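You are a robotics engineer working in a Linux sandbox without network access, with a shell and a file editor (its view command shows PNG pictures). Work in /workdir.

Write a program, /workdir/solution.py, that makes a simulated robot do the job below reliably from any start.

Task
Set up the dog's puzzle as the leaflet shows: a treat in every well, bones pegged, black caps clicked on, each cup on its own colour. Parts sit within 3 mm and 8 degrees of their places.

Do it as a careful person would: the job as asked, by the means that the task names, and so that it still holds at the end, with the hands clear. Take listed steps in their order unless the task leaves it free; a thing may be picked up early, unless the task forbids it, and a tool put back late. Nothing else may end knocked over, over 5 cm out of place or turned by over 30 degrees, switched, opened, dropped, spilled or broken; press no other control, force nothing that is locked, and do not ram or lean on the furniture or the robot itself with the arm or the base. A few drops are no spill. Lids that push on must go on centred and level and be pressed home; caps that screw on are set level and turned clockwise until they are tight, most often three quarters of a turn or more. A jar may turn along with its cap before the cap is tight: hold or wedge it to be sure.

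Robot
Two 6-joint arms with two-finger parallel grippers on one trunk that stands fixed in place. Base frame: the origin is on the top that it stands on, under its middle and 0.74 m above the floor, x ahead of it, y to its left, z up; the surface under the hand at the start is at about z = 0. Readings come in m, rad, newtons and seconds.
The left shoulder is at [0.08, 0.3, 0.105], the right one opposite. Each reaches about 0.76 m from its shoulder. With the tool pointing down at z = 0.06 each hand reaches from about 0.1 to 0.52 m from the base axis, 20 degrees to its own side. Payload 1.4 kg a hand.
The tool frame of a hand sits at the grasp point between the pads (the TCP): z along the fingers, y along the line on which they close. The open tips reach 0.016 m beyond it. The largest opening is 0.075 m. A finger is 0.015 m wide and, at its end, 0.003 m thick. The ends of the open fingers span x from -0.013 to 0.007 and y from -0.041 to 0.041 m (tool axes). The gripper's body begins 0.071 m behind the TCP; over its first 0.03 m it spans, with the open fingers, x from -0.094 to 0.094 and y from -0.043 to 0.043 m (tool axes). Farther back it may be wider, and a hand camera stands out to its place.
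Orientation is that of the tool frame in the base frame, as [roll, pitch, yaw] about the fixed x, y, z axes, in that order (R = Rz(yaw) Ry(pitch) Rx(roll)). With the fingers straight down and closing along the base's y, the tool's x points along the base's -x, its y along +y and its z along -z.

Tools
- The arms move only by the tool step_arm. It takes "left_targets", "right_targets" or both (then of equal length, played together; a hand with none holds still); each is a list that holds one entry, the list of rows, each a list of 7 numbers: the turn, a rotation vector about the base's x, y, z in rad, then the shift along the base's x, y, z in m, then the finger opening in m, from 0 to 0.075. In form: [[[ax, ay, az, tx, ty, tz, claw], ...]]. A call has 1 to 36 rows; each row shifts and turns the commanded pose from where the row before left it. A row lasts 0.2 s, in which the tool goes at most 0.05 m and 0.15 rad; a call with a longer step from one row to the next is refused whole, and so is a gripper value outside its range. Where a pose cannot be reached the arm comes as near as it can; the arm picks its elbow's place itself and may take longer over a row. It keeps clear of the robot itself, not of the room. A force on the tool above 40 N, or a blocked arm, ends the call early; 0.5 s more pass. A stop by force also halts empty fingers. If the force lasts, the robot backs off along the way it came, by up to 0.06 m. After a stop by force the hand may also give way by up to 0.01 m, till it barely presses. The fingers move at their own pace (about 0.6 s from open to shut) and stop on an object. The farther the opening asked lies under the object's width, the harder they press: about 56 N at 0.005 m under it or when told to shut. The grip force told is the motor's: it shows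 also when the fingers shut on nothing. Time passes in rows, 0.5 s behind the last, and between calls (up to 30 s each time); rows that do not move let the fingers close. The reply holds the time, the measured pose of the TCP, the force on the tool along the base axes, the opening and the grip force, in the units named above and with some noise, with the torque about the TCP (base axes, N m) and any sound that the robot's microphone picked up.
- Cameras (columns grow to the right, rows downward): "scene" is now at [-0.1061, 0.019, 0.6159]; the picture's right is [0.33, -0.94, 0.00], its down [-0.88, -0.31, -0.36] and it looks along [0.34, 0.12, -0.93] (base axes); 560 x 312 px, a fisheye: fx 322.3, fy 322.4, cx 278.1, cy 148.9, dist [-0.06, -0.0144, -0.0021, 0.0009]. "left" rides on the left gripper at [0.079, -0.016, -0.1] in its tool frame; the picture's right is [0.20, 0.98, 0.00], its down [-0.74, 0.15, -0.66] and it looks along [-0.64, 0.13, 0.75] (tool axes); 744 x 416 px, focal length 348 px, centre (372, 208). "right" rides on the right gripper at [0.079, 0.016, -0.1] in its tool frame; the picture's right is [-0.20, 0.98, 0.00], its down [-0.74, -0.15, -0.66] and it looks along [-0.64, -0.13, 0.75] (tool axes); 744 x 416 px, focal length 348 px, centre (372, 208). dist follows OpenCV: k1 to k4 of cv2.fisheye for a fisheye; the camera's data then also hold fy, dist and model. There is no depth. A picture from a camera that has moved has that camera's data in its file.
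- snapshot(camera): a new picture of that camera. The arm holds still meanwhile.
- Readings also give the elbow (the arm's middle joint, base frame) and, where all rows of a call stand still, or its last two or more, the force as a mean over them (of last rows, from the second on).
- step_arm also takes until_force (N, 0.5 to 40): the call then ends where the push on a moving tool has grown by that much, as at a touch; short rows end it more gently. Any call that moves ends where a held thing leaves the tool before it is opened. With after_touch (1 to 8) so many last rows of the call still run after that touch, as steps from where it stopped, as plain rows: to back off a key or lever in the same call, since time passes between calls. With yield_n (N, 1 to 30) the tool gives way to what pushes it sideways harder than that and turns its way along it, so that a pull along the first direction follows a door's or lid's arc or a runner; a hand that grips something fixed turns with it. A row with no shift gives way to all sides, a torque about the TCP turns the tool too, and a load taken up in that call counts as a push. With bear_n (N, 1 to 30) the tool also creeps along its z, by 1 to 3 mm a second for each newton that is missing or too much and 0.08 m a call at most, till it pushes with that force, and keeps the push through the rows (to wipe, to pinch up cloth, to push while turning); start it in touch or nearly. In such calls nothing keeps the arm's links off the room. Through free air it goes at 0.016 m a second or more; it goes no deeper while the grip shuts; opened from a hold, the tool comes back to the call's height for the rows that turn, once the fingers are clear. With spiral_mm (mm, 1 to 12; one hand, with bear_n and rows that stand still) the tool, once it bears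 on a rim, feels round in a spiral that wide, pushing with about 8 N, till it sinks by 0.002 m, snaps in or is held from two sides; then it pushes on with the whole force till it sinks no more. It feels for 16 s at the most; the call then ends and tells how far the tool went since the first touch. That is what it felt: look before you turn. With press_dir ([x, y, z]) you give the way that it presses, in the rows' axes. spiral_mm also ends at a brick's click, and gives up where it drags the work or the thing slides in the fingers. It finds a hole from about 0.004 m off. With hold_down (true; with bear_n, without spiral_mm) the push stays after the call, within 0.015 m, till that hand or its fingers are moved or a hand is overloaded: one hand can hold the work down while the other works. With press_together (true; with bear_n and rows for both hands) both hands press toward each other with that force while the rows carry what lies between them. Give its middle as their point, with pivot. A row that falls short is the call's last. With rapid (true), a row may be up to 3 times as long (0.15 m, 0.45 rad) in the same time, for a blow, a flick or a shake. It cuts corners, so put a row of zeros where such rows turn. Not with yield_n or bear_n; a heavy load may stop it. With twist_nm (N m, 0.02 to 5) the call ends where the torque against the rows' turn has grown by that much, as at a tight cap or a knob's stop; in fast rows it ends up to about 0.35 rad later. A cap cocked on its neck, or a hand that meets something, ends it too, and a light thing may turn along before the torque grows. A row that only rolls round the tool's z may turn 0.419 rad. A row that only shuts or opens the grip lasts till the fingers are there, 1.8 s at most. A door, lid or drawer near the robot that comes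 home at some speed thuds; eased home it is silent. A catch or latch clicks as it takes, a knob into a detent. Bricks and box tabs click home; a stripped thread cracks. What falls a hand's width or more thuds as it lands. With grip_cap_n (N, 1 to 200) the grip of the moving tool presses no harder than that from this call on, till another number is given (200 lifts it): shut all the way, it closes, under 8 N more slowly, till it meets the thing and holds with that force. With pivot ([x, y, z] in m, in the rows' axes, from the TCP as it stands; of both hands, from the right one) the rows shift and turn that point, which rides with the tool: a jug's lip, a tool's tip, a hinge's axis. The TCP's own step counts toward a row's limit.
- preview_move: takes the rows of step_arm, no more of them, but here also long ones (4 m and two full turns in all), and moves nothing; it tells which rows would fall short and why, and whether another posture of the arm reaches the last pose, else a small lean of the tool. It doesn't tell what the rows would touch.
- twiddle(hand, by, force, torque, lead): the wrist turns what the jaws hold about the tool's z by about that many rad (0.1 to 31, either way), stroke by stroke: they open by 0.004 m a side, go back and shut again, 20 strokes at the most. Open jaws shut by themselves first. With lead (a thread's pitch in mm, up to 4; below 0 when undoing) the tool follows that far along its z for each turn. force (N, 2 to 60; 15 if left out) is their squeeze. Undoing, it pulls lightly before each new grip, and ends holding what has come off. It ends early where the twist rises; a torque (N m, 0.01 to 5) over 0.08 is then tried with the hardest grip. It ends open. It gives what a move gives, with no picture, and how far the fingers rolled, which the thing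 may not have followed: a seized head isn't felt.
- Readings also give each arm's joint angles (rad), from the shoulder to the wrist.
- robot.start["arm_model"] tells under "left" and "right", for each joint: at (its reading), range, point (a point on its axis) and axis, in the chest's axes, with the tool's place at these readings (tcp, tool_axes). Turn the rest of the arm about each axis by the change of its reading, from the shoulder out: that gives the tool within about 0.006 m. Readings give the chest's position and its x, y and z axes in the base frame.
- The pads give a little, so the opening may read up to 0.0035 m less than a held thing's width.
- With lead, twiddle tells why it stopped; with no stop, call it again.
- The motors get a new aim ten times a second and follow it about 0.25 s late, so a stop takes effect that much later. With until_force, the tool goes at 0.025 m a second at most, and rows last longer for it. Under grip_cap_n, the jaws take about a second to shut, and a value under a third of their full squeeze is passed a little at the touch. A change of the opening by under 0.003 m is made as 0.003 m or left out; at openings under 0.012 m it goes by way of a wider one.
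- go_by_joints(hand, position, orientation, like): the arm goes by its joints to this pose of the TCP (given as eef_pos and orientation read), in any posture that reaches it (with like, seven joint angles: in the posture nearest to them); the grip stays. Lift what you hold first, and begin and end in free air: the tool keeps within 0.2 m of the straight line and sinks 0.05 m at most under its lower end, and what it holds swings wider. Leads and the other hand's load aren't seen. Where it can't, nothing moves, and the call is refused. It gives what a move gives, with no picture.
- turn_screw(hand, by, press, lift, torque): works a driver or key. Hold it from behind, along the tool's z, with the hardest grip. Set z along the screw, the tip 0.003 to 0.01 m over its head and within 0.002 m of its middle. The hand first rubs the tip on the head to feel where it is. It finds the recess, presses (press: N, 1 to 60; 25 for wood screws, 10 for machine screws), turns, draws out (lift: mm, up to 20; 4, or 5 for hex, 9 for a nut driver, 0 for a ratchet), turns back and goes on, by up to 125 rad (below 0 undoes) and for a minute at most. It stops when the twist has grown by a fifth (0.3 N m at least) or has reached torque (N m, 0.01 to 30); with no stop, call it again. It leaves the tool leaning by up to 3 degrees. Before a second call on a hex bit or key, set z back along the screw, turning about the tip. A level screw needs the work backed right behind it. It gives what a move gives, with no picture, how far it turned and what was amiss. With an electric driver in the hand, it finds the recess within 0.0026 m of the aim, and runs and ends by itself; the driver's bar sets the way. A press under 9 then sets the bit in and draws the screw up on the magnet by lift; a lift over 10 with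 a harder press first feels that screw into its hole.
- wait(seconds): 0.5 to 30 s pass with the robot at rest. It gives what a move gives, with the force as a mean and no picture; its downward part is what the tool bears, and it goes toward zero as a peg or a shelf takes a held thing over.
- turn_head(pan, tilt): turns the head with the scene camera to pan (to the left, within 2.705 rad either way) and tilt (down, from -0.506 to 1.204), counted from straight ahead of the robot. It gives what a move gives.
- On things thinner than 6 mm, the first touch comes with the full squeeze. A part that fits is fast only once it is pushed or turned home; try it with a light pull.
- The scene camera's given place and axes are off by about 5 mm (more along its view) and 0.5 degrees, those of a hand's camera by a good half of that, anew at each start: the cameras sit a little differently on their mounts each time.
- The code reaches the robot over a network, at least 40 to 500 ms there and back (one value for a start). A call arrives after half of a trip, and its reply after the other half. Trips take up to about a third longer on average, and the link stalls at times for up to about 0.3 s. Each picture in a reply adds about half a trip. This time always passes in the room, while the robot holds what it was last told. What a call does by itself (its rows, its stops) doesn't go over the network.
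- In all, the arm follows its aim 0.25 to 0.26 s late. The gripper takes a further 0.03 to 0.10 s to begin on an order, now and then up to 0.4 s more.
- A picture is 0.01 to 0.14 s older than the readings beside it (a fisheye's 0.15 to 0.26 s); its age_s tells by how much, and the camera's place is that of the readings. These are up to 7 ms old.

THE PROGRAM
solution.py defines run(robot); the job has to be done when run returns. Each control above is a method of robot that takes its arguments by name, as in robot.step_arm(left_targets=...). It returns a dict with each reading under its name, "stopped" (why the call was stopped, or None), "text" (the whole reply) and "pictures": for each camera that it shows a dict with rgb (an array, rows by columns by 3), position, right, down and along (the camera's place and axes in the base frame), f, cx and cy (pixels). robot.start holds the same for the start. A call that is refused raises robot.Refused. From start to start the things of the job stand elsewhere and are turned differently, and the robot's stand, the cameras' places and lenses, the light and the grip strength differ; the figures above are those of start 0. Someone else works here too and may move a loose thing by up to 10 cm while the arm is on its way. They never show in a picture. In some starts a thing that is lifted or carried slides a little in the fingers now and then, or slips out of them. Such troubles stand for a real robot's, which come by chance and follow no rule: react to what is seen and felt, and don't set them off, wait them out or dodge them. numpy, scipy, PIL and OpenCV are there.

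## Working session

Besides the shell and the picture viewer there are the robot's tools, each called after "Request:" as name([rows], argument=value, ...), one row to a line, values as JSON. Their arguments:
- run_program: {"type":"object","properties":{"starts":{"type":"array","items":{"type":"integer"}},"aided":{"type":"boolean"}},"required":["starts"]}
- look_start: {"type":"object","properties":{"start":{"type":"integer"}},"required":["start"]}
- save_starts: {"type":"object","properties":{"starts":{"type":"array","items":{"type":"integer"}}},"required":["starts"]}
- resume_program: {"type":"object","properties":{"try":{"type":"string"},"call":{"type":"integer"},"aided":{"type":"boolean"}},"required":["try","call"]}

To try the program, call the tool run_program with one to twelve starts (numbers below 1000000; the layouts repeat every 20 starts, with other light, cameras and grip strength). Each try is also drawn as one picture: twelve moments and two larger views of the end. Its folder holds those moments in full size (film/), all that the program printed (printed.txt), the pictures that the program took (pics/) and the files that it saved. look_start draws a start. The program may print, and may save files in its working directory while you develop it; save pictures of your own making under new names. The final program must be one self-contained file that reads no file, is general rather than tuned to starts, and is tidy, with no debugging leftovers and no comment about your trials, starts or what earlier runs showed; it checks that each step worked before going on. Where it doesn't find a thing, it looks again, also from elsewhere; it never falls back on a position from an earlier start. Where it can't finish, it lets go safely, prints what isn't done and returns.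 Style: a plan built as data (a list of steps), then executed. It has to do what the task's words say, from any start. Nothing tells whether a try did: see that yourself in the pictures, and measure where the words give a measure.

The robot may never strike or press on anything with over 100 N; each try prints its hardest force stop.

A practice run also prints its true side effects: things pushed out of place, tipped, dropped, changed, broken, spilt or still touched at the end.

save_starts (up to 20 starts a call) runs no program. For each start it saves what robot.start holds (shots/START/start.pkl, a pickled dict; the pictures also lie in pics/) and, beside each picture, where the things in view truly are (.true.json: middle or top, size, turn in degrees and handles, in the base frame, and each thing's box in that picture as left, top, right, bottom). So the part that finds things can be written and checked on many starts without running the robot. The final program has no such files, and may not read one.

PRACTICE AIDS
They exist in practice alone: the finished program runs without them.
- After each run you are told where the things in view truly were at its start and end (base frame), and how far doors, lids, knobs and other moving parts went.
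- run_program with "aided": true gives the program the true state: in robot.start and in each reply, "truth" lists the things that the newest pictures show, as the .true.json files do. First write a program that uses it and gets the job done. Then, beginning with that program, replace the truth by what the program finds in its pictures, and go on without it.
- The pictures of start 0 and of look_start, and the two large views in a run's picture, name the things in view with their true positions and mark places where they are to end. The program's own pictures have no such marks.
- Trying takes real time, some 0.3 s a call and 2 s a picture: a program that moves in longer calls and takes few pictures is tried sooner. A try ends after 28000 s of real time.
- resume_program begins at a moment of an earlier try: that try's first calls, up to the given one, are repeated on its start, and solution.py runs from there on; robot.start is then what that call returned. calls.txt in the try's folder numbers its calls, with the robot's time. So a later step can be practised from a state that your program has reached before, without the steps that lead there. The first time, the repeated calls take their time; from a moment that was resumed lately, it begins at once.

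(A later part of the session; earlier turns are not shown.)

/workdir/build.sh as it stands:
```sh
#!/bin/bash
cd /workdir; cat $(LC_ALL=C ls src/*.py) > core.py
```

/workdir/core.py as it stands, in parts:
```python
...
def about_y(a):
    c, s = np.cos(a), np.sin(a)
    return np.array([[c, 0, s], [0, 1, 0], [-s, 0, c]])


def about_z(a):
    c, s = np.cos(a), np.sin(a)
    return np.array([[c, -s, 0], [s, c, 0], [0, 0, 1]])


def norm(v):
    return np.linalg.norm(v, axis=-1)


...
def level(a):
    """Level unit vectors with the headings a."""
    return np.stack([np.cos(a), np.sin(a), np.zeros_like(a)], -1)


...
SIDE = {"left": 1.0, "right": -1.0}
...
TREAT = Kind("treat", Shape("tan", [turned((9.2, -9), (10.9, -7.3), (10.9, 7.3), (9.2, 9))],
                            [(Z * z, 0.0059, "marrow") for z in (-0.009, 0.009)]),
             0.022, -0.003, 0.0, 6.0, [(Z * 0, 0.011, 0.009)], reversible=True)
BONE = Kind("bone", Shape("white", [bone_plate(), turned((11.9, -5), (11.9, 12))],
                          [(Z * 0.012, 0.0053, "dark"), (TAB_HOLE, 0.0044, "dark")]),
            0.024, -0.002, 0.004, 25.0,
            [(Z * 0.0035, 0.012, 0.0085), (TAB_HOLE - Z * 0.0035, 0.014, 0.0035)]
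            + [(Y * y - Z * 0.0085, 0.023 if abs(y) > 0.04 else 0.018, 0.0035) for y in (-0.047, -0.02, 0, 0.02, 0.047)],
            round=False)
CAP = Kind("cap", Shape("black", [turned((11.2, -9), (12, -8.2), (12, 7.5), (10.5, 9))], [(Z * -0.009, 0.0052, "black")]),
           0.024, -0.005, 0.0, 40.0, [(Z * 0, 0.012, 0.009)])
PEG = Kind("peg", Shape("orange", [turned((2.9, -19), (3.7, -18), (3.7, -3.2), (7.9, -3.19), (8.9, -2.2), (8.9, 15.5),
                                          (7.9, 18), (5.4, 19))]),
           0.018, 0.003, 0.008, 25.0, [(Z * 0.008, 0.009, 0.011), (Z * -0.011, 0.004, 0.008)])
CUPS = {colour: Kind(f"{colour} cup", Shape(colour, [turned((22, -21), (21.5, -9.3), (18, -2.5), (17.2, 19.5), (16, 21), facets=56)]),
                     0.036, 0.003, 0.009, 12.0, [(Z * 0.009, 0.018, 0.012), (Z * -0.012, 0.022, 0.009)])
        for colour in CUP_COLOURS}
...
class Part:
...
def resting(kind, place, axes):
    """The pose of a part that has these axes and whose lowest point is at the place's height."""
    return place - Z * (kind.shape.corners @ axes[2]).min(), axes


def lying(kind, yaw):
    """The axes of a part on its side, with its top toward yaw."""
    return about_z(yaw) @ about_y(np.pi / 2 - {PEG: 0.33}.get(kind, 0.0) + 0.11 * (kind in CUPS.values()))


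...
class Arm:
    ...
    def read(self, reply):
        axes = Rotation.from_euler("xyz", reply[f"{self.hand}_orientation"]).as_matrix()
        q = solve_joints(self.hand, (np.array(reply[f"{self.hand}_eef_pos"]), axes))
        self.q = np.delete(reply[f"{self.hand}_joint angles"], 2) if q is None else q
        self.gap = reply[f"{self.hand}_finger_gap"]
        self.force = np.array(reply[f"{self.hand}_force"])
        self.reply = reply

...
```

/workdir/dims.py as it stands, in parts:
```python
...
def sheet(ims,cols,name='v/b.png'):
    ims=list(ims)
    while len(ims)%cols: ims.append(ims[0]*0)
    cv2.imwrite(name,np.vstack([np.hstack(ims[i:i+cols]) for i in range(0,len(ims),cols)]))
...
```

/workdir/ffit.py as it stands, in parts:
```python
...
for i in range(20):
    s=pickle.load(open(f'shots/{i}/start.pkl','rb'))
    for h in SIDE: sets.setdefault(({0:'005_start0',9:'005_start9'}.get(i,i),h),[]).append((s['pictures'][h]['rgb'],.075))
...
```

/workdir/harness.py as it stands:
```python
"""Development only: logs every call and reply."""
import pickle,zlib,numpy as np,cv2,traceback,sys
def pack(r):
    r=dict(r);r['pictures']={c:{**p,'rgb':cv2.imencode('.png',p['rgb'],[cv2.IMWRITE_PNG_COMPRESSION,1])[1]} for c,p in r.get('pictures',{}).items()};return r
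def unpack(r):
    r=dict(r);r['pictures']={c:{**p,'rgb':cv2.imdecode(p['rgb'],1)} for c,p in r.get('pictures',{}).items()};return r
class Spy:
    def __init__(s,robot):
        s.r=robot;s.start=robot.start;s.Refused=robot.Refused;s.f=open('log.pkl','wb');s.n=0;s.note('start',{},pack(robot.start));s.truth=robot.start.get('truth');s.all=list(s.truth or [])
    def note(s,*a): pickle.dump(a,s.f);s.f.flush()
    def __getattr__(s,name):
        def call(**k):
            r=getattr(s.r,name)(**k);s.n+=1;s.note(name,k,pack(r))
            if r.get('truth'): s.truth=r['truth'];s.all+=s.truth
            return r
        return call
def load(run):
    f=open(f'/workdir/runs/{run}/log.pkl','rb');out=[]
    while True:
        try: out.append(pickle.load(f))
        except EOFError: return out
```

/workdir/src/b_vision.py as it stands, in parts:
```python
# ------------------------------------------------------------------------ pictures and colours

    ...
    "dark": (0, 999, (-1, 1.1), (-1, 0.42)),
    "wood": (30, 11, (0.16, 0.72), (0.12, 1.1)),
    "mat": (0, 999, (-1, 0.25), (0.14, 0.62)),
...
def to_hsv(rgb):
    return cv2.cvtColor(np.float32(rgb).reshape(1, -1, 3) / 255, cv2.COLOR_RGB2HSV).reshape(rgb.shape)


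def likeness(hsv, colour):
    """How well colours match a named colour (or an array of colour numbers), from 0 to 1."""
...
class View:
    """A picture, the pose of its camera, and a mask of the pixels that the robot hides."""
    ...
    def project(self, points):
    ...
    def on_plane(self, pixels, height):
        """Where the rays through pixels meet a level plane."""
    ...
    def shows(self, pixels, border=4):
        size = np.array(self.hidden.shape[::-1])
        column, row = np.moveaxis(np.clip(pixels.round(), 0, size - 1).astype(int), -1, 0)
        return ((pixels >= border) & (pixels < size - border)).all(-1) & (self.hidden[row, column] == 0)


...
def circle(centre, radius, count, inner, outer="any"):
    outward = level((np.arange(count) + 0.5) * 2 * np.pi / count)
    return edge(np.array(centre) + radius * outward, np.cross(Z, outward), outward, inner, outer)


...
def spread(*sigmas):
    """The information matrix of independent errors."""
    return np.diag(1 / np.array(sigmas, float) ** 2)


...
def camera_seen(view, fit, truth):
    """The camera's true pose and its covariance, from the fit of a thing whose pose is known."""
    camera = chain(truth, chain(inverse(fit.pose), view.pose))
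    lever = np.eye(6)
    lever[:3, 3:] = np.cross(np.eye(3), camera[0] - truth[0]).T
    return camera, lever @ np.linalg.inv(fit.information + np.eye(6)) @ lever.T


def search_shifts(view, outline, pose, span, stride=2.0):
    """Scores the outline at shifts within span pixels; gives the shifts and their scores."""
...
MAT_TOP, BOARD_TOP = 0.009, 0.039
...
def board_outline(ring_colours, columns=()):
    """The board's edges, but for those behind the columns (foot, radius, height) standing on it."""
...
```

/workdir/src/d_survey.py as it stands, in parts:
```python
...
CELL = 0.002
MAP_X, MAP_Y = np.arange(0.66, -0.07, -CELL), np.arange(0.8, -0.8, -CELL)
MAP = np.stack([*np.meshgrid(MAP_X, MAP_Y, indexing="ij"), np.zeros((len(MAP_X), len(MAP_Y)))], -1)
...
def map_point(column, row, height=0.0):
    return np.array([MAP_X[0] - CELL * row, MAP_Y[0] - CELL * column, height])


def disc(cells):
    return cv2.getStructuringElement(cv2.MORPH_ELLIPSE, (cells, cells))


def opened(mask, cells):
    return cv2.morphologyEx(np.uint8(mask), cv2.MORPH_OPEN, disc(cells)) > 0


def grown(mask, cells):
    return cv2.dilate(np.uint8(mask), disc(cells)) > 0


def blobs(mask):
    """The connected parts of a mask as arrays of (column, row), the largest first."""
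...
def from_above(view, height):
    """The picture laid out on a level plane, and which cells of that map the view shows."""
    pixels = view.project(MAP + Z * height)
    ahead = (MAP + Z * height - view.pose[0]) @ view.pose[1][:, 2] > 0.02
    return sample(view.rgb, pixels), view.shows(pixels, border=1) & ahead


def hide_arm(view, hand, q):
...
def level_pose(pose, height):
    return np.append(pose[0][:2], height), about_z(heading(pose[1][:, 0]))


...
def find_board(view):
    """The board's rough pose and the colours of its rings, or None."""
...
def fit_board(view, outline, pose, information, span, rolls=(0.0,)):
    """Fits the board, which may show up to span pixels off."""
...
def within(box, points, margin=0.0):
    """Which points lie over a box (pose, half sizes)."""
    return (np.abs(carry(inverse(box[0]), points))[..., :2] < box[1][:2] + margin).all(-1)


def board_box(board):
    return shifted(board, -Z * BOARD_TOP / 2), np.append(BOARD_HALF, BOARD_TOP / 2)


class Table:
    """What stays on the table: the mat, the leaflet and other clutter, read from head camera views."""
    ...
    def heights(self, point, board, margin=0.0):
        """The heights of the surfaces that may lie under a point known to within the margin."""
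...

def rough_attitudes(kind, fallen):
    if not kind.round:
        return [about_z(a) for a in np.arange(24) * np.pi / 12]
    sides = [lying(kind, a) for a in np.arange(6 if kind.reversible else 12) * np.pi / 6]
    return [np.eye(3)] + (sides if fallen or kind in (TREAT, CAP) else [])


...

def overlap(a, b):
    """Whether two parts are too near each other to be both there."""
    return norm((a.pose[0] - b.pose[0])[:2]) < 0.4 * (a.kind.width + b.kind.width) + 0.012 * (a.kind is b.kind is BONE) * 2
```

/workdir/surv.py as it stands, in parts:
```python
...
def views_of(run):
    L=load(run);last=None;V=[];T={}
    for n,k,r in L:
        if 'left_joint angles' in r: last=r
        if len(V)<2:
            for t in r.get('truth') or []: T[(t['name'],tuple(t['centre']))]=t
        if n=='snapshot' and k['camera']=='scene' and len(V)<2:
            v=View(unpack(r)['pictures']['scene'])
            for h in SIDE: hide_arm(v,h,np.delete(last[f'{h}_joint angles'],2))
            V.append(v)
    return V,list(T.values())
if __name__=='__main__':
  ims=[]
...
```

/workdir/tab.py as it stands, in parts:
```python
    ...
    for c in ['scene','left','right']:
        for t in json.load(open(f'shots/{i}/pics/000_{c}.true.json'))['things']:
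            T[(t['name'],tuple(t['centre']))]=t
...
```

View /workdir/v/b.png

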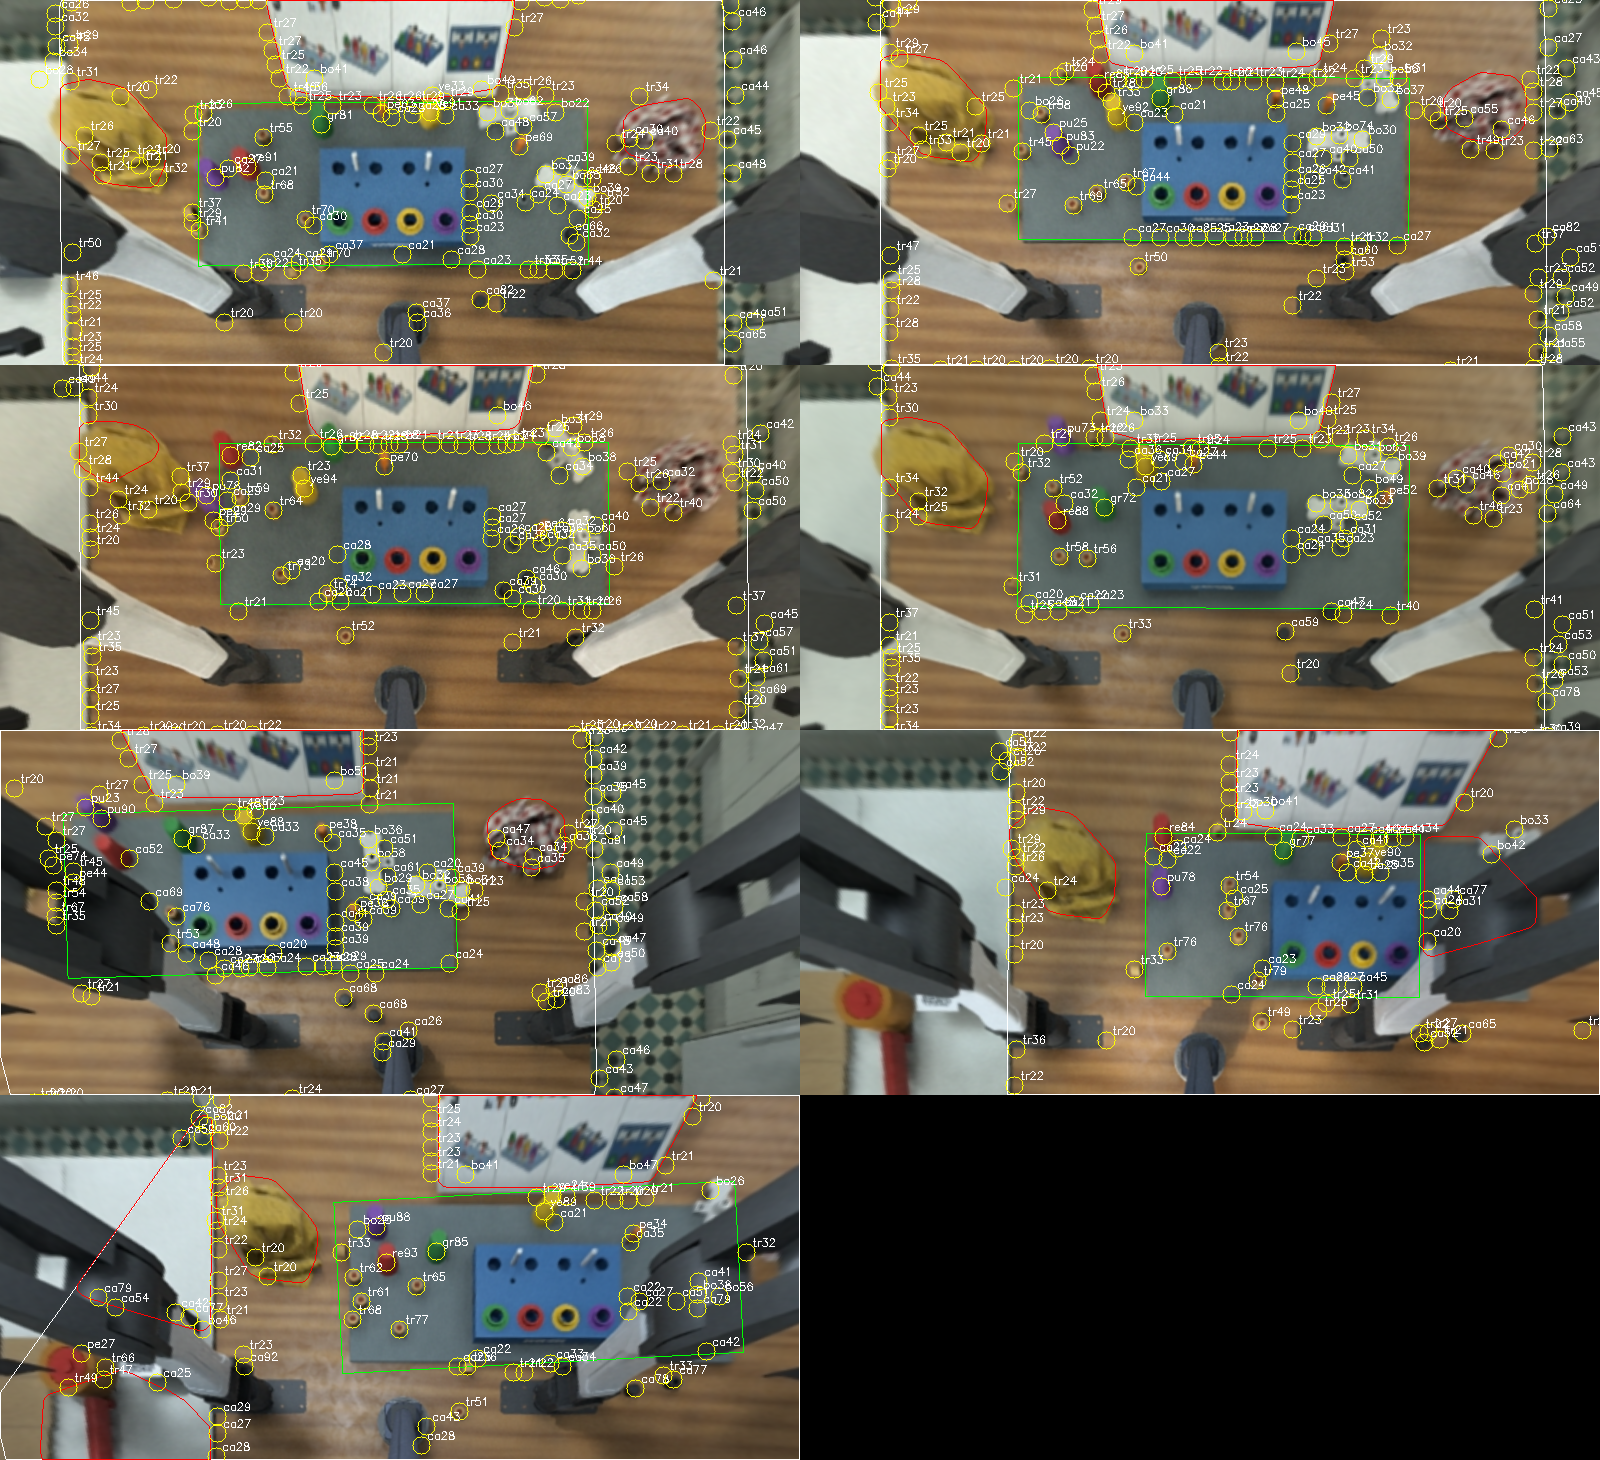

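```bash
cd /workdir && python3 - <<'E'
s=open('src/d_survey.py').read()
a=s.index("def rough_attitudes(");b=s.index("def overlap(")
s=s[:a]+'''def standing_out(channel, size, radius, spare):
    """By how much each spot of a map exceeds its surroundings all round, but for some spare directions."""
    middle, around = (cv2.GaussianBlur(channel, (0, 0), sigma / CELL) for sigma in (size, 0.003))
    steps = np.round(level(np.arange(12) * np.pi / 6)[:, :2] * radius / CELL).astype(int)
    return middle - np.sort([np.roll(around, step, (0, 1)) for step in steps], axis=0)[-1 - spare]


def spot_small_parts(view, allowed):
    """Treats by their red core or pale body, caps as dark spots, pegs as orange ones: (kind, point, score)."""
    rgb, seen = from_above(view, 0.024)
    red, green, blue = np.log(np.moveaxis(rgb, -1, 0) + 12)
    hsv = to_hsv(cv2.GaussianBlur(rgb, (0, 0), 1.2))
    warm = np.clip((red - blue - 0.25) / 0.25, 0, 1)
    ring = likeness(to_hsv(cv2.GaussianBlur(rgb, (0, 0), 3.5)), "warm")
    evidence = [
        (TREAT, standing_out(red - green, 0.002, 0.01, 2) * ring * (1 - likeness(hsv, "orange")) / 0.16),
        (TREAT, standing_out(green * warm + (1 - warm) * np.minimum(green, 4.4), 0.004, 0.021, 2) * likeness(hsv, "tan") / 0.4),
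        (CAP, standing_out(-np.maximum(red, np.maximum(green, blue)), 0.005, 0.024, 2) * likeness(hsv, "black") / 0.6),
        (PEG, standing_out(red - (green + blue) / 2, 0.004, 0.021, 2) * likeness(hsv, "orange") / 0.5)]
    for kind, score in evidence:
        peaks = (score >= cv2.dilate(score, disc(11))) & (score > 0.15) & allowed & ~grown(~seen, 7)
        for row, column in np.argwhere(peaks):
            yield kind, map_point(column, row, 0.024), min(score[row, column], 1.0)


def attitudes(kind, fallen):
    """Ways in which a part may rest on a level surface."""
    if not kind.round:
        return [about_z(a) @ about_y(flip) for a in np.arange(24) * np.pi / 12 for flip in (0, np.pi)[:1 + fallen]]
    sides = [lying(kind, a) for a in np.arange(6 if kind.reversible else 12) * np.pi / 6]
    return [np.eye(3)] + (sides + [about_y(np.pi)][kind.reversible:] if fallen else [])


def spot_large_parts(view, allowed, kinds, fallen):
    """Cups and bones, by their outline at patches of their colour: (kind, pose, score)."""
    rgb, seen = from_above(view, 0.024)
    hsv = to_hsv(rgb)
    for kind in kinds:
        for cells in blobs(opened(allowed & seen & (likeness(hsv, kind.shape.colour) > 0.5), 9))[:6]:
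            pieces = min(3, 1 + int(len(cells) * CELL**2 / 0.007))
            for piece in np.array_split(cells[np.argsort(cells[:, np.ptp(cells, axis=0).argmax()])], pieces):
                centre, options = map_point(*piece.mean(0), MAT_TOP), []
                span = norm(view.project(centre + 0.026 * X) - view.project(centre))
                for axes in attitudes(kind, fallen):
                    pose = resting(kind, centre, axes)
                    shifts, scores = search_shifts(view, kind.shape, pose, span, span / 8)
                    options.append((kind, (view.on_plane(view.project(pose[0]) + shifts[scores.argmax()], pose[0][2]), axes), scores.max()))
                yield max(options, key=lambda option: option[2])


def spot_parts(view, table, board, fallen=False):
    """Everything in a view that may be a loose part, the likeliest first."""
    allowed = ~grown(~table.top, 25) & ~table.trunk & grown(~table.clutter, 9)
    if not fallen:
        allowed &= ~within(board_box(board), MAP, -0.004)
    found = [(kind, (point - Z * 0.004, np.eye(3)), score) for kind, point, score in spot_small_parts(view, allowed)]
    found += spot_large_parts(view, allowed, [BONE, *CUPS.values()], fallen)
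    parts = []
    for kind, pose, score in found:
        height = resting(kind, Z * table.heights(pose[0], board)[0], pose[1])[0][2]
        parts.append(Part(kind, (view.on_plane(view.project(pose[0]), height), pose[1]), score))
    return sorted(parts, key=lambda part: -part.score)


'''+s[b:]
open('src/d_survey.py','w').write(s)
s=open('src/b_vision.py').read()
s=s.replace('''    "wood": (''','''    "warm": (32, 18, (0.2, 1.1), (0.12, 1.1)),
    "wood": (''')
open('src/b_vision.py','w').write(s)
E
./build.sh; cat > surv2.py <<'E'
from surv import *
import json
def from_shot(i):
    s=pickle.load(open(f'shots/{i}/start.pkl','rb'));v=View(s['pictures']['scene'])
    for h in SIDE: hide_arm(v,h,np.delete(s[f'{h}_joint angles'],2))
    T={}
    for c in ['scene','left','right']:
        for t in json.load(open(f'shots/{i}/pics/000_{c}.true.json'))['things']: T[(t['name'],tuple(t['centre']))]=t
    return [v],list(T.values())
def kind_of(t):
    n=t['name'].split();return CUPS[n[0]] if n[-1]=='cup' else dict(treat=TREAT,paddle=BONE,cap=CAP,peg=PEG).get(n[-1])
if __name__=='__main__':
  ims=[]
  for run in sys.argv[1:]:
    V,T=from_shot(run) if run.isdigit() else views_of(run);V=V[::-1];t0=time.time()
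    r=find_board(V[0])
    if r is None: print(run,'no board');continue
    p,cols=r;f=fit_board(V[0],board_outline(cols),p,spread(.02,.02,.006,.009,.009,.1),10,(-.04,0,.04))
    board=level_pose(f.pose,BOARD_TOP);cam=camera_seen(V[0],f,board)[0]
    for v in V: v.pose=cam
    tb=Table(V,board)
    F=sorted([p for v in V for p in spot_parts(v,tb,board)],key=lambda p:-p.score);K=[]
    for p in F:
        if p.score>.15 and not any(overlap(p,o) for o in K): K.append(p)
    tr={id(p) for p in K for t in T if kind_of(t) is p.kind and norm(p.pose[0][:2]-t['centre'][:2])<.025}
    miss=[(t['name'].split()[-1],t['tilt'],np.int32(np.array(t['centre'][:2])*1000).tolist()) for t in T if kind_of(t) and any(v.shows(v.project(np.array([t['centre']])),8)[0] for v in V) and not any(kind_of(t) is p.kind and norm(p.pose[0][:2]-t['centre'][:2])<.025 for p in K)]
    print(run,'%.1fs'%(time.time()-t0),' | '.join(k.name[:3]+' '+' '.join('%d%s'%(p.score*100,'' if id(p) in tr else '?') for p in K if p.kind is k) for k in (TREAT,CAP,PEG,BONE)),'MISS',miss)
    im=np.uint8(from_above(V[0],.018)[0][...,::-1]).copy()
    for m,c in ((tb.top,(255,255,255)),(tb.clutter,(0,0,255)),(within(tb.mat,MAP),(0,255,0))): cv2.drawContours(im,cv2.findContours(np.uint8(m),cv2.RETR_LIST,cv2.CHAIN_APPROX_NONE)[0],-1,c,1)
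    for p in K:
        c=(int((MAP_Y[0]-p.pose[0][1])/CELL),int((MAP_X[0]-p.pose[0][0])/CELL));cv2.circle(im,c,9,(0,255,255),1);cv2.putText(im,p.kind.name[:2]+'%d'%(p.score*100),(c[0]+6,c[1]-6),0,.36,(255,255,255),1)
    ims.append(im)
  sheet(ims[:6],2)
E
python3 surv2.py 007_start14 010_start1 010_start7 008_start5 006_start6 006_start13 006_start15 0 2 3 4 8 9 10 11 12 16 17 18 19
```

```text
007_start14 4.0s tre 100 100 100 100 100 97 94? 78? 71? 69 63 59? 49? 49? 46? 44? 44? 44? 40? 38? 38? 38? 37? 36? 36? 36? 35? 35? 34? 33? 33? 33? 33? 32? 31? 31? 31? 31? 31? 30? 30? 29? 29? 28? 28? 28? 28? 28? 27? 27? 27? 26? 26? 26? 25? 25? 24? 24? 24? 24? 23? 23? 23? 23? 23? 23? 23? 22? 22? 22? 22? 22? 22? 22? 22? 22? 22? 21? 21? 20? 20? 20? 20? 19? 19? 19? 19? 19? 19? 19? 19? 18? 18? 18? 18? 18? 18? 18? 18? 18? 18? 18? 17? 17? 17? 17? 17? 17? 17? 17? 17? 17? 17? 17? 17? 17? 17? 17? 17? 16? 16? 16? 16? 16? 16? 16? 16? 16? 16? 16? 16? 16? 16? 15? 15? 15? 15? 15? 15? 15? 15? 15? 15? 15? 15? 15? 15? | cap 93 79 45? 42? 41? 35? 34? 33? 32? 25? 24? 23? 23? 21? 21? 21? 20? 19? 19? 19? 18? 18? 17? 17? 16? 16? 15? | peg 100 94 | bon 64 52 48? 32? 28? 17? MISS []
010_start1 4.2s tre 100 100 100 100 100 78? 76 69 63? 55? 51? 49 48? 44? 42? 39? 37? 37? 35? 35? 35? 33? 32? 32? 32? 31? 31? 31? 30? 29? 29? 28? 28? 27? 27? 27? 27? 27? 27? 26? 26? 26? 25? 25? 25? 25? 25? 25? 25? 24? 24? 24? 24? 24? 24? 23? 23? 23? 23? 23? 23? 23? 23? 23? 22? 22? 22? 22? 22? 22? 22? 22? 22? 22? 22? 22? 21? 21? 21? 21? 21? 21? 21? 21? 21? 21? 21? 20? 20? 20? 20? 20? 20? 20? 20? 20? 20? 20? 20? 20? 19? 19? 19? 19? 19? 19? 19? 19? 19? 19? 19? 19? 19? 18? 18? 18? 18? 18? 18? 18? 18? 17? 17? 17? 17? 17? 17? 17? 17? 17? 17? 16? 16? 16? 16? 16? 16? 16? 16? 16? 16? 15? 15? 15? 15? 15? 15? 15? 15? 15? 15? 15? | cap 100?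 93? 54? 53? 43? 42? 35? 35? 34? 33? 32? 29? 28? 27? 27? 27? 26? 26? 26? 25? 25? 22? 22? 22? 21? 21? 20? 20? 19? 19? 19? 16? 16? 15? 15? 15? | peg 100 100 | bon 55 46? 39? 38 31? 17? 16? 16? MISS []
010_start7 2.2s tre 100? 100? 100? 100? 100? 99? 96 94? 94? 93? 89 78 78? 77? 75? 70? 68 66? 64? 62 61? 59? 56? 50? 48? 46? 45? 44? 41? 41? 40? 38 36? 35 34? 34? 34? 33? 32? 32? 32? 31? 31? 31? 31? 30? 30? 30? 29? 29? 29? 28? 28? 28? 28? 28? 28? 27? 27? 27? 27? 26? 26? 26? 26? 26? 25? 25? 24? 24? 24? 24? 24? 23? 23? 23? 23? 23? 23? 22? 22? 22? 22? 22? 22? 22? 22? 21? 21? 21? 21? 20? 20? 20? 20? 20? 20? 20? 20? 20? 20? 20? 20? 19? 19? 19? 19? 19? 19? 19? 19? 18? 18? 18? 18? 18? 18? 18? 18? 18? 18? 18? 18? 17? 17? 17? 17? 17? 17? 17? 17? 17? 17? 17? 17? 17? 17? 17? 17? 17? 17? 17? 17? 16? 16? 16? 16? 16? 16? 16? 16? 16? 16? 16? 16? 16? 16? 16? 16? 16? 16? 16? 16? 15? 15? 15? 15? 15? 15? 15? 15? 15? 15? 15? 15? 15? 15? | cap 100? 75? 64? 46? 42? 28? 27? 27? 26? 24? 23? 22? 21? 21? 19? 19? 17? 15? 15? 15? 15? 15? 15? | peg 100 100 85? | bon 59 54 48? 38? 28? MISS [('treat', 0, [199, 142])]
008_start5 3.2s tre 100? 100? 100? 100? 100 100 100 96? 93 73? 60? 58? 56 56? 53? 50? 42? 39 37? 37 37? 37? 36? 33? 33? 32? 32? 31? 31? 30? 30? 29? 29? 28? 28 28? 28? 28? 27? 27? 27? 26? 26? 26? 26? 26? 26? 26? 25? 25? 25? 24? 24? 24? 24? 23? 23? 23? 23? 23? 23? 23? 23 23? 22? 22? 22? 22? 22? 22? 22? 22? 22? 21? 21? 21? 21? 21? 21? 21? 21? 20? 20? 20? 20? 20? 20? 20? 20? 20? 19? 19? 19? 19? 19? 19? 19? 19? 19? 18? 18? 18? 18? 18? 18? 18? 18? 18? 18? 18? 18? 18? 18? 18? 17? 17? 17? 17? 17? 17? 17? 16? 16? 16? 16? 16? 16? 16? 15? 15? 15? 15? 15? 15? 15? 15? 15? 15? 15? 15? 15? 15? 15? 15? 15? | cap 100 88? 63? 62? 55? 40? 38? 33? 33? 30? 30? 28? 28? 27? 26? 25? 25? 22? 22? 22? 21? 20? 19? 19? 18?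 18? 17? 16? 16? | peg 100 100 | bon 64 61 45? 35? 31? 31? 23? 23? MISS []
006_start6 3.7s tre 100? 100? 100 100 68? 59? 50? 48? 44? 42? 40? 38? 38? 37? 37? 33? 32? 31? 31? 30? 29? 29? 29? 29? 28? 28? 28? 27? 27? 27? 27? 27? 26? 26? 25? 25? 25? 24? 24? 24? 23? 23? 23? 23? 23? 23? 23? 23? 22? 22? 22? 22? 22? 22? 21? 21? 21? 21? 21? 21? 20? 20? 20? 20? 20? 19? 19? 19? 19? 19? 19? 19? 19? 18? 18? 18? 18? 18? 18? 18? 18? 18? 18? 18? 18? 18? 18? 17? 17? 17? 17? 17? 17? 17? 17? 17? 17? 17? 17? 17? 16? 16? 16? 16? 16? 16? 15? 15? 15? 15? 15? 15? 15? 15? 15? 15? 15? | cap 100? 100 100 82? 73? 68? 68? 65? 63? 56? 53? 51? 43? 42? 39? 34? 34? 33? 33? 31? 31? 30? 28? 24? 22? 19? 17? | peg 100 100 35? | bon 56 51? 39? 37 37? 18? MISS [('treat', 90, [383, 681])]
006_start13 3.1s tre 100 100 100 100 100 100 100 70 69 46? 41? 41? 41? 38? 37? 36? 35? 34? 34? 34? 33? 32? 30? 30? 30? 30? 30? 29? 29? 29? 28? 28? 27? 27? 25? 25? 25? 25? 25? 24? 24? 24? 24? 24? 24? 24? 24? 24? 23? 22? 22? 22? 22? 21? 21? 21? 21? 21? 21? 21? 20? 20? 20? 20? 20? 20? 19? 19? 19? 19? 19? 19? 18? 18? 18? 18? 18? 18? 18? 18? 18? 18? 17? 17? 17? 17? 17? 17? 17? 17? 17? 17? 16? 16? 16? 16? 16? 16? 16? 16? 16? 16? 16? 15? 15? 15? 15? 15? 15? 15? 15? 15? 15? 15? 15? | cap 100? 100 74? 67? 67? 62? 61? 57? 33? 28? 25? 24? 23? 21? 18? 17? 16? 16? 15? | peg 100 | bon 42? 41? 30? 25? 22? MISS [('peg', 0, [253, -572])]
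006_start15 4.0s tre 100 100 100 100 100 100 100 69 48? 47? 43? 37? 36? 35? 33? 33? 32? 30? 30? 30? 29? 29? 29? 29? 28? 28? 27? 27? 27? 26? 26? 25? 25? 24? 24? 24? 23? 23? 22? 22? 21? 21? 21? 21? 21? 21? 21? 20? 20? 20? 20? 20 20? 20? 20? 19? 19? 19? 19? 19? 18? 18? 18? 18? 18? 18? 18? 18? 18? 17? 17? 17? 17? 17? 17? 17? 17? 17? 17? 17? 17? 16? 16? 16? 16? 16? 16? 16? 16? 16? 16? 16? 16? 15? 15? 15? 15? 15? 15? 15? 15? 15? 15? 15? 15? | cap 100 65? 52? 46? 45? 44? 41? 37? 34? 32? 32? 27? 26? 26? 25? 24? 24? 23? 22? 20? 19? 18? 17? 17? 17? 15? 15? 15? | peg 100 | bon 44? 41? 39 20? 15? MISS []
0 2.4s tre 100 100 100 100 100 62 57 57? 55? 54? 50? 49? 48? 46? 45? 44? 42? 41? 29? 28? 27? 27? 27? 26? 26? 25? 25? 25? 24? 23? 23? 23? 23? 23? 23? 22? 22? 22? 22? 22? 21? 21? 21? 21? 21? 21? 20? 20? 20? 20? 20? 19? 19? 18? 18? 18? 17? 17? 17? 17? 17? 17? 16? 16? 16? 16? 16? 16? 16? 16? 16? 16? 16? 16? 15? 15? | cap 100? 81? 42? 26? 26? 21? 20? 20? 19? 19? 18? 18? 17? 16? 16? 16? 15? | peg 100 100 | bon 49? 34 34? 28? 26? 23? 23? 17? 15? MISS [('treat', 0, [289, 358])]
2 2.0s tre 100 100 100 100 100 100 100 90 66? 45? 38? 35? 35? 34? 33? 30? 30? 30? 28? 27? 27? 26? 25? 25? 25? 25? 25? 24? 24? 24? 24? 24? 24? 23? 23? 23? 22? 22? 22? 22? 21? 20? 20? 20? 20? 20? 19? 19? 19? 19? 19? 19? 19? 19? 18? 18? 18? 18? 18? 17? 17? 17? 17? 17? 16? 16? 16? 16? 16? 16? 16? 15? 15? 15? 15? 15? 15? 15? | cap 100? 99? 43? 34? 32? 28? 26? 25? 24? 23? 23? 22? 20? 20? 18? 16? | peg 77 75 | bon 60 49? 42? 16? MISS []
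3 1.7s tre 100 100 100 100 93 87 82 75? 48? 45? 41? 41? 37? 36? 36? 32? 31? 30? 29? 28? 28? 28? 27? 26? 25? 25? 22? 22? 22? 21? 21? 21? 21? 21? 20? 20? 20? 20? 20? 20? 20? 20? 19? 19? 19? 19? 18? 18? 18? 18? 18? 18? 18? 18? 18? 17? 17? 17? 17? 17? 17? 17? 17? 17? 16? 16? 16? 16? 16? 16? 16? 16? 16? 16? 16? 16? 15? 15? 15? 15? 15? 15? 15? 15? 15? 15? 15? | cap 100? 73? 29? 24? 22? 21? 19? 19? 19? 19? 18? 18? 18? 17? 17? 17? 16? 16? 16? 15? 15? | peg 100 100 | bon 60 55 42? 31? 21? MISS []
4 2.2s tre 100? 100? 100 100 100 100 100 93? 90 85? 68? 63? 49? 42? 41? 39? 33? 33? 33? 32? 31? 31? 31? 30? 30? 30? 29? 28? 28? 28? 27? 26? 26? 26? 26? 26? 26 26? 25? 25? 25? 25? 25? 23? 23? 23? 23? 23? 22? 22? 22? 21? 21? 20? 20? 20? 20? 20? 19? 19? 19? 19? 18? 18? 18? 18? 17? 17? 17? 17? 17? 17? 17? 17? 17? 17? 17? 16? 16? 16? 16? 16? 16? 16? 15? 15? 15? 15? 15? 15? 15? | cap 100? 72 47? 41? 34? 33? 30? 25? 25? 24? 22? 20? 20? 20? 18? 17? 17? | peg 100 98 | bon 54? 44? 33? 29? 22? 17? 17? MISS [('treat', 0, [324, 385]), ('paddle', 0, [455, -230]), ('paddle', 0, [370, -230])]
8 2.3s tre 100 100 100 100 100 100 100 55? 40? 39? 39? 37? 36? 35? 35? 35? 33 33? 33? 32? 32? 32? 29? 29? 28? 28? 28? 27? 27? 27? 26? 26? 25? 25? 25? 24? 24? 23? 23? 23? 22? 22? 22? 21? 21? 20? 20? 19? 19? 19? 18? 17? 17? 17? 17? 17? 17? 16? 16? 16? 16? 16? 16? 16? 16? 16? 16? 16? 16? 16? 16? 16? 16? 15? 15? 15? 15? 15? 15? 15? 15? 15? 15? | cap 100? 100? 58? 48? 45? 40? 40? 38? 27? 24? 24? 22? 20? 19? 19? 19? 19? 17? 16? 15? 15? 15? | peg 100 100 | bon 39? 33? 26? 21? 20? 18? MISS [('paddle', 0, [370, -280])]
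9 1.9s tre 100 100 100 100 100 100 93 58? 40? 39? 32? 31? 31? 30? 29? 29? 29? 28? 28? 28? 27? 27? 27? 27? 26? 26? 26? 26? 26? 26? 26? 25? 25? 25? 25? 24? 24? 24? 23? 22? 22? 22? 21? 21? 21? 21? 20? 20? 20? 20? 20? 20? 19? 19? 19? 19? 19? 19? 18? 18? 18? 18? 18? 18? 18? 18? 17? 17? 17? 17? 16? 16? 16? 16? 15? 15? 15? 15? 15? 15? 15? 15? 15? | cap 84? 77? 69? 40? 36? 27? 26? 25? 23? 23? 22? 22? 22? 22? 21? 21? 21? 21? 20? 20? 19? 19? 19? 18? 18? 17? 16? | peg 100 | bon 65 36? 34? 29? 19? MISS [('treat', 90, [277, 375])]
10 2.2s tre 100 100 100 100 100 100 100 100 58? 57? 54? 52? 50? 50? 45? 44? 42? 40? 35? 33? 33? 32? 31? 31? 30? 30? 29? 29? 27? 26? 26? 26? 25? 24? 24? 24? 23? 23? 23? 23? 22? 22? 21? 21? 21? 20? 20? 20? 20? 20? 19? 19? 19? 19? 19? 19? 19? 19? 19? 19? 19? 18? 18? 18? 18? 18? 18? 18? 18? 17? 17? 17? 17? 17? 17? 17? 17? 17? 17? 17? 16? 16? 16? 16? 16? 16? 16? 16? 16? 16? 16? 16? 16? 15? 15? 15? 15? 15? 15? 15? 15? 15? 15? 15? | cap 100 32? 28? 26? 25? 22? 22? 21? 19? 16? | peg  | bon 52? 50? 26? 26? 24? 23? 22? 22? 19? MISS []
11 2.1s tre 100 100 100 100 100 100 89 80? 74? 66? 61 55? 54? 43? 42? 37? 36? 36? 36? 36? 35? 32? 32? 31? 31? 31? 30? 30? 29? 29? 28? 28? 28? 28? 28? 28? 28? 27? 26? 26? 26? 26? 25? 25? 25? 25? 25? 24? 24? 23? 23? 23? 22? 22? 22? 22? 22? 21? 21? 21? 21? 21? 21? 21? 21? 21? 20? 20? 20? 20? 20? 19? 19 19? 19? 19? 19? 19? 19? 19? 19? 18? 18? 18? 18? 18? 18? 18? 17? 17? 17? 17? 17? 17? 17? 17? 17? 17? 16? 16? 16? 16? 16? 16? 16? 15? 15? 15? 15? 15? 15? 15? 15? 15? 15? 15? | cap 45? 37? 34? 32? 30? 30? 28? 28? 26? 26? 25? 24? 24? 23? 22? 19? 19? 19? 18? | peg 100 65 | bon 66? 61? 60? 27? 26? MISS [('paddle', 0, [455, -480]), ('paddle', 0, [370, -480])]
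12 1.9s tre 100 100 100 100 99 93 87 56? 51? 41? 38? 34? 33? 31? 31? 31? 30? 29? 29? 29? 28? 26? 26? 26? 25? 24? 24? 24? 24? 23? 22? 22? 21? 20? 20? 20? 20? 19? 19 19? 19? 18? 17? 17? 17? 17? 17? 17? 16? 16? 16? 16? 15? 15? | cap 100? 98? 51? 34? 33? 33? 32? 31? 30? 30? 27? 27? 27? 25? 25? 25? 23? 21? 20? 20? 19? 18? 18? 17? 15? 15? | peg 100 100 | bon 60 45 45? 20? MISS [('treat', 0, [235, 351])]
16 1.1s tre 100 100 100 100 100 100 100 100 39? 36? 35? 33? 32? 32? 31? 30? 29? 29? 29? 29? 27? 27? 26? 26? 26? 26? 24? 24? 24? 23? 23? 22? 22? 21? 21? 20? 20? 20? 20? 20? 19? 19? 19? 19? 19? 18? 18? 18? 17? 17? 17? 17? 17? 16? 16? 16? 16? 16? 16? 16? 16? 15? 15? 15? 15? 15? | cap 100? 100? 90? 37? 35? 32? 31? 28? 27? 26? 25? 24? 24? 24? 24? 23? 22? 21? 19? 18? 17? 16? 16? 16? 15? 15? 15? 15? 15? | peg 100 100 | bon 58 48? 28? MISS []
17 1.5s tre 100? 100 88 86 85 72 36? 35? 29? 28? 28? 28? 27? 27? 27? 26? 26? 26? 25? 25? 25? 24? 24? 24? 23? 23? 22? 22? 22? 22? 21? 21? 20? 20? 20? 20? 20? 20? 19? 19? 19? 19? 19? 18? 18? 18? 17? 17? 17? 17? 17? 17? 17? 17? 16? 16? 16? 16? 16? 16? 16? 16? 15? 15? 15? 15? 15? 15? 15? 15? | cap 100 90 51? 43? 34? 33? 30? 29? 29? 29? 28? 26? 25? 24? 23? 23? 23? 23? 22? 22? 22? 22? 21? 20? 19? 17? 17? 17? 16? 15? | peg 100 100? 72 41? | bon 58 57 48? 26? MISS [('treat', 0, [189, 201]), ('treat', 0, [88, 162])]
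18 1.7s tre 100? 100 100 100 100 57? 50? 49? 48? 45? 43? 40? 39? 39? 38? 32? 31? 31? 31? 31? 30? 30? 30? 30? 30? 29? 29? 28? 27? 26? 26? 26? 26? 26? 26? 26? 25? 25? 25? 25? 24? 24? 23? 23? 23? 23? 22? 22? 22? 22? 22? 22? 22? 22? 22? 22? 21? 21? 21? 21? 21? 20? 20? 20? 20? 20? 20? 19? 19? 19? 19? 19? 19? 19? 19? 19? 19? 19? 19? 18? 18? 18? 18? 18? 18? 17? 17? 17? 17? 17? 17? 16? 16? 16? 16? 16? 16? 16? 15? 15? 15? 15? 15? 15? 15? 15? 15? 15? 15? 15? 15? 15? 15? 15? | cap 98 94? 59? 55? 53? 52? 51? 51? 50? 48? 45? 44? 37? 37? 35? 32? 29? 27? 27? 23? 21? 20? 20? 20? 20? 19? 19? 18? 17? 17? 15? | peg 100 100 | bon 64 61 52? MISS []
19 2.5s tre 100 100 100 100? 95 93 92 89 82? 71? 64? 63? 63? 59? 48? 48 47? 40? 35? 35? 35? 35? 33? 33 33? 33? 32? 32? 32? 31? 29? 28? 28? 27? 27? 26? 26? 26? 26? 25? 25? 25? 25? 24? 24? 24? 23? 23? 23? 22? 22? 22? 21? 20? 20? 20? 20? 19? 19? 18? 17? 17? 17? 17? 16? 16? 16? 16? 16? 16 16? 15? 15? 15? 15? 15? 15? 15? 15? 15? | cap 89? 61? 54? 42? 41? 38? 37? 34? 33? 30? 28? 28? 27? 26? 25? 23? 23? 23? 23? 22? 22? 22? 22? 20? 19? 19? 17? | peg 100 | bon 43? 38? 29? 28? 26? 24 23? 22? 19? 17? 16? MISS []
```

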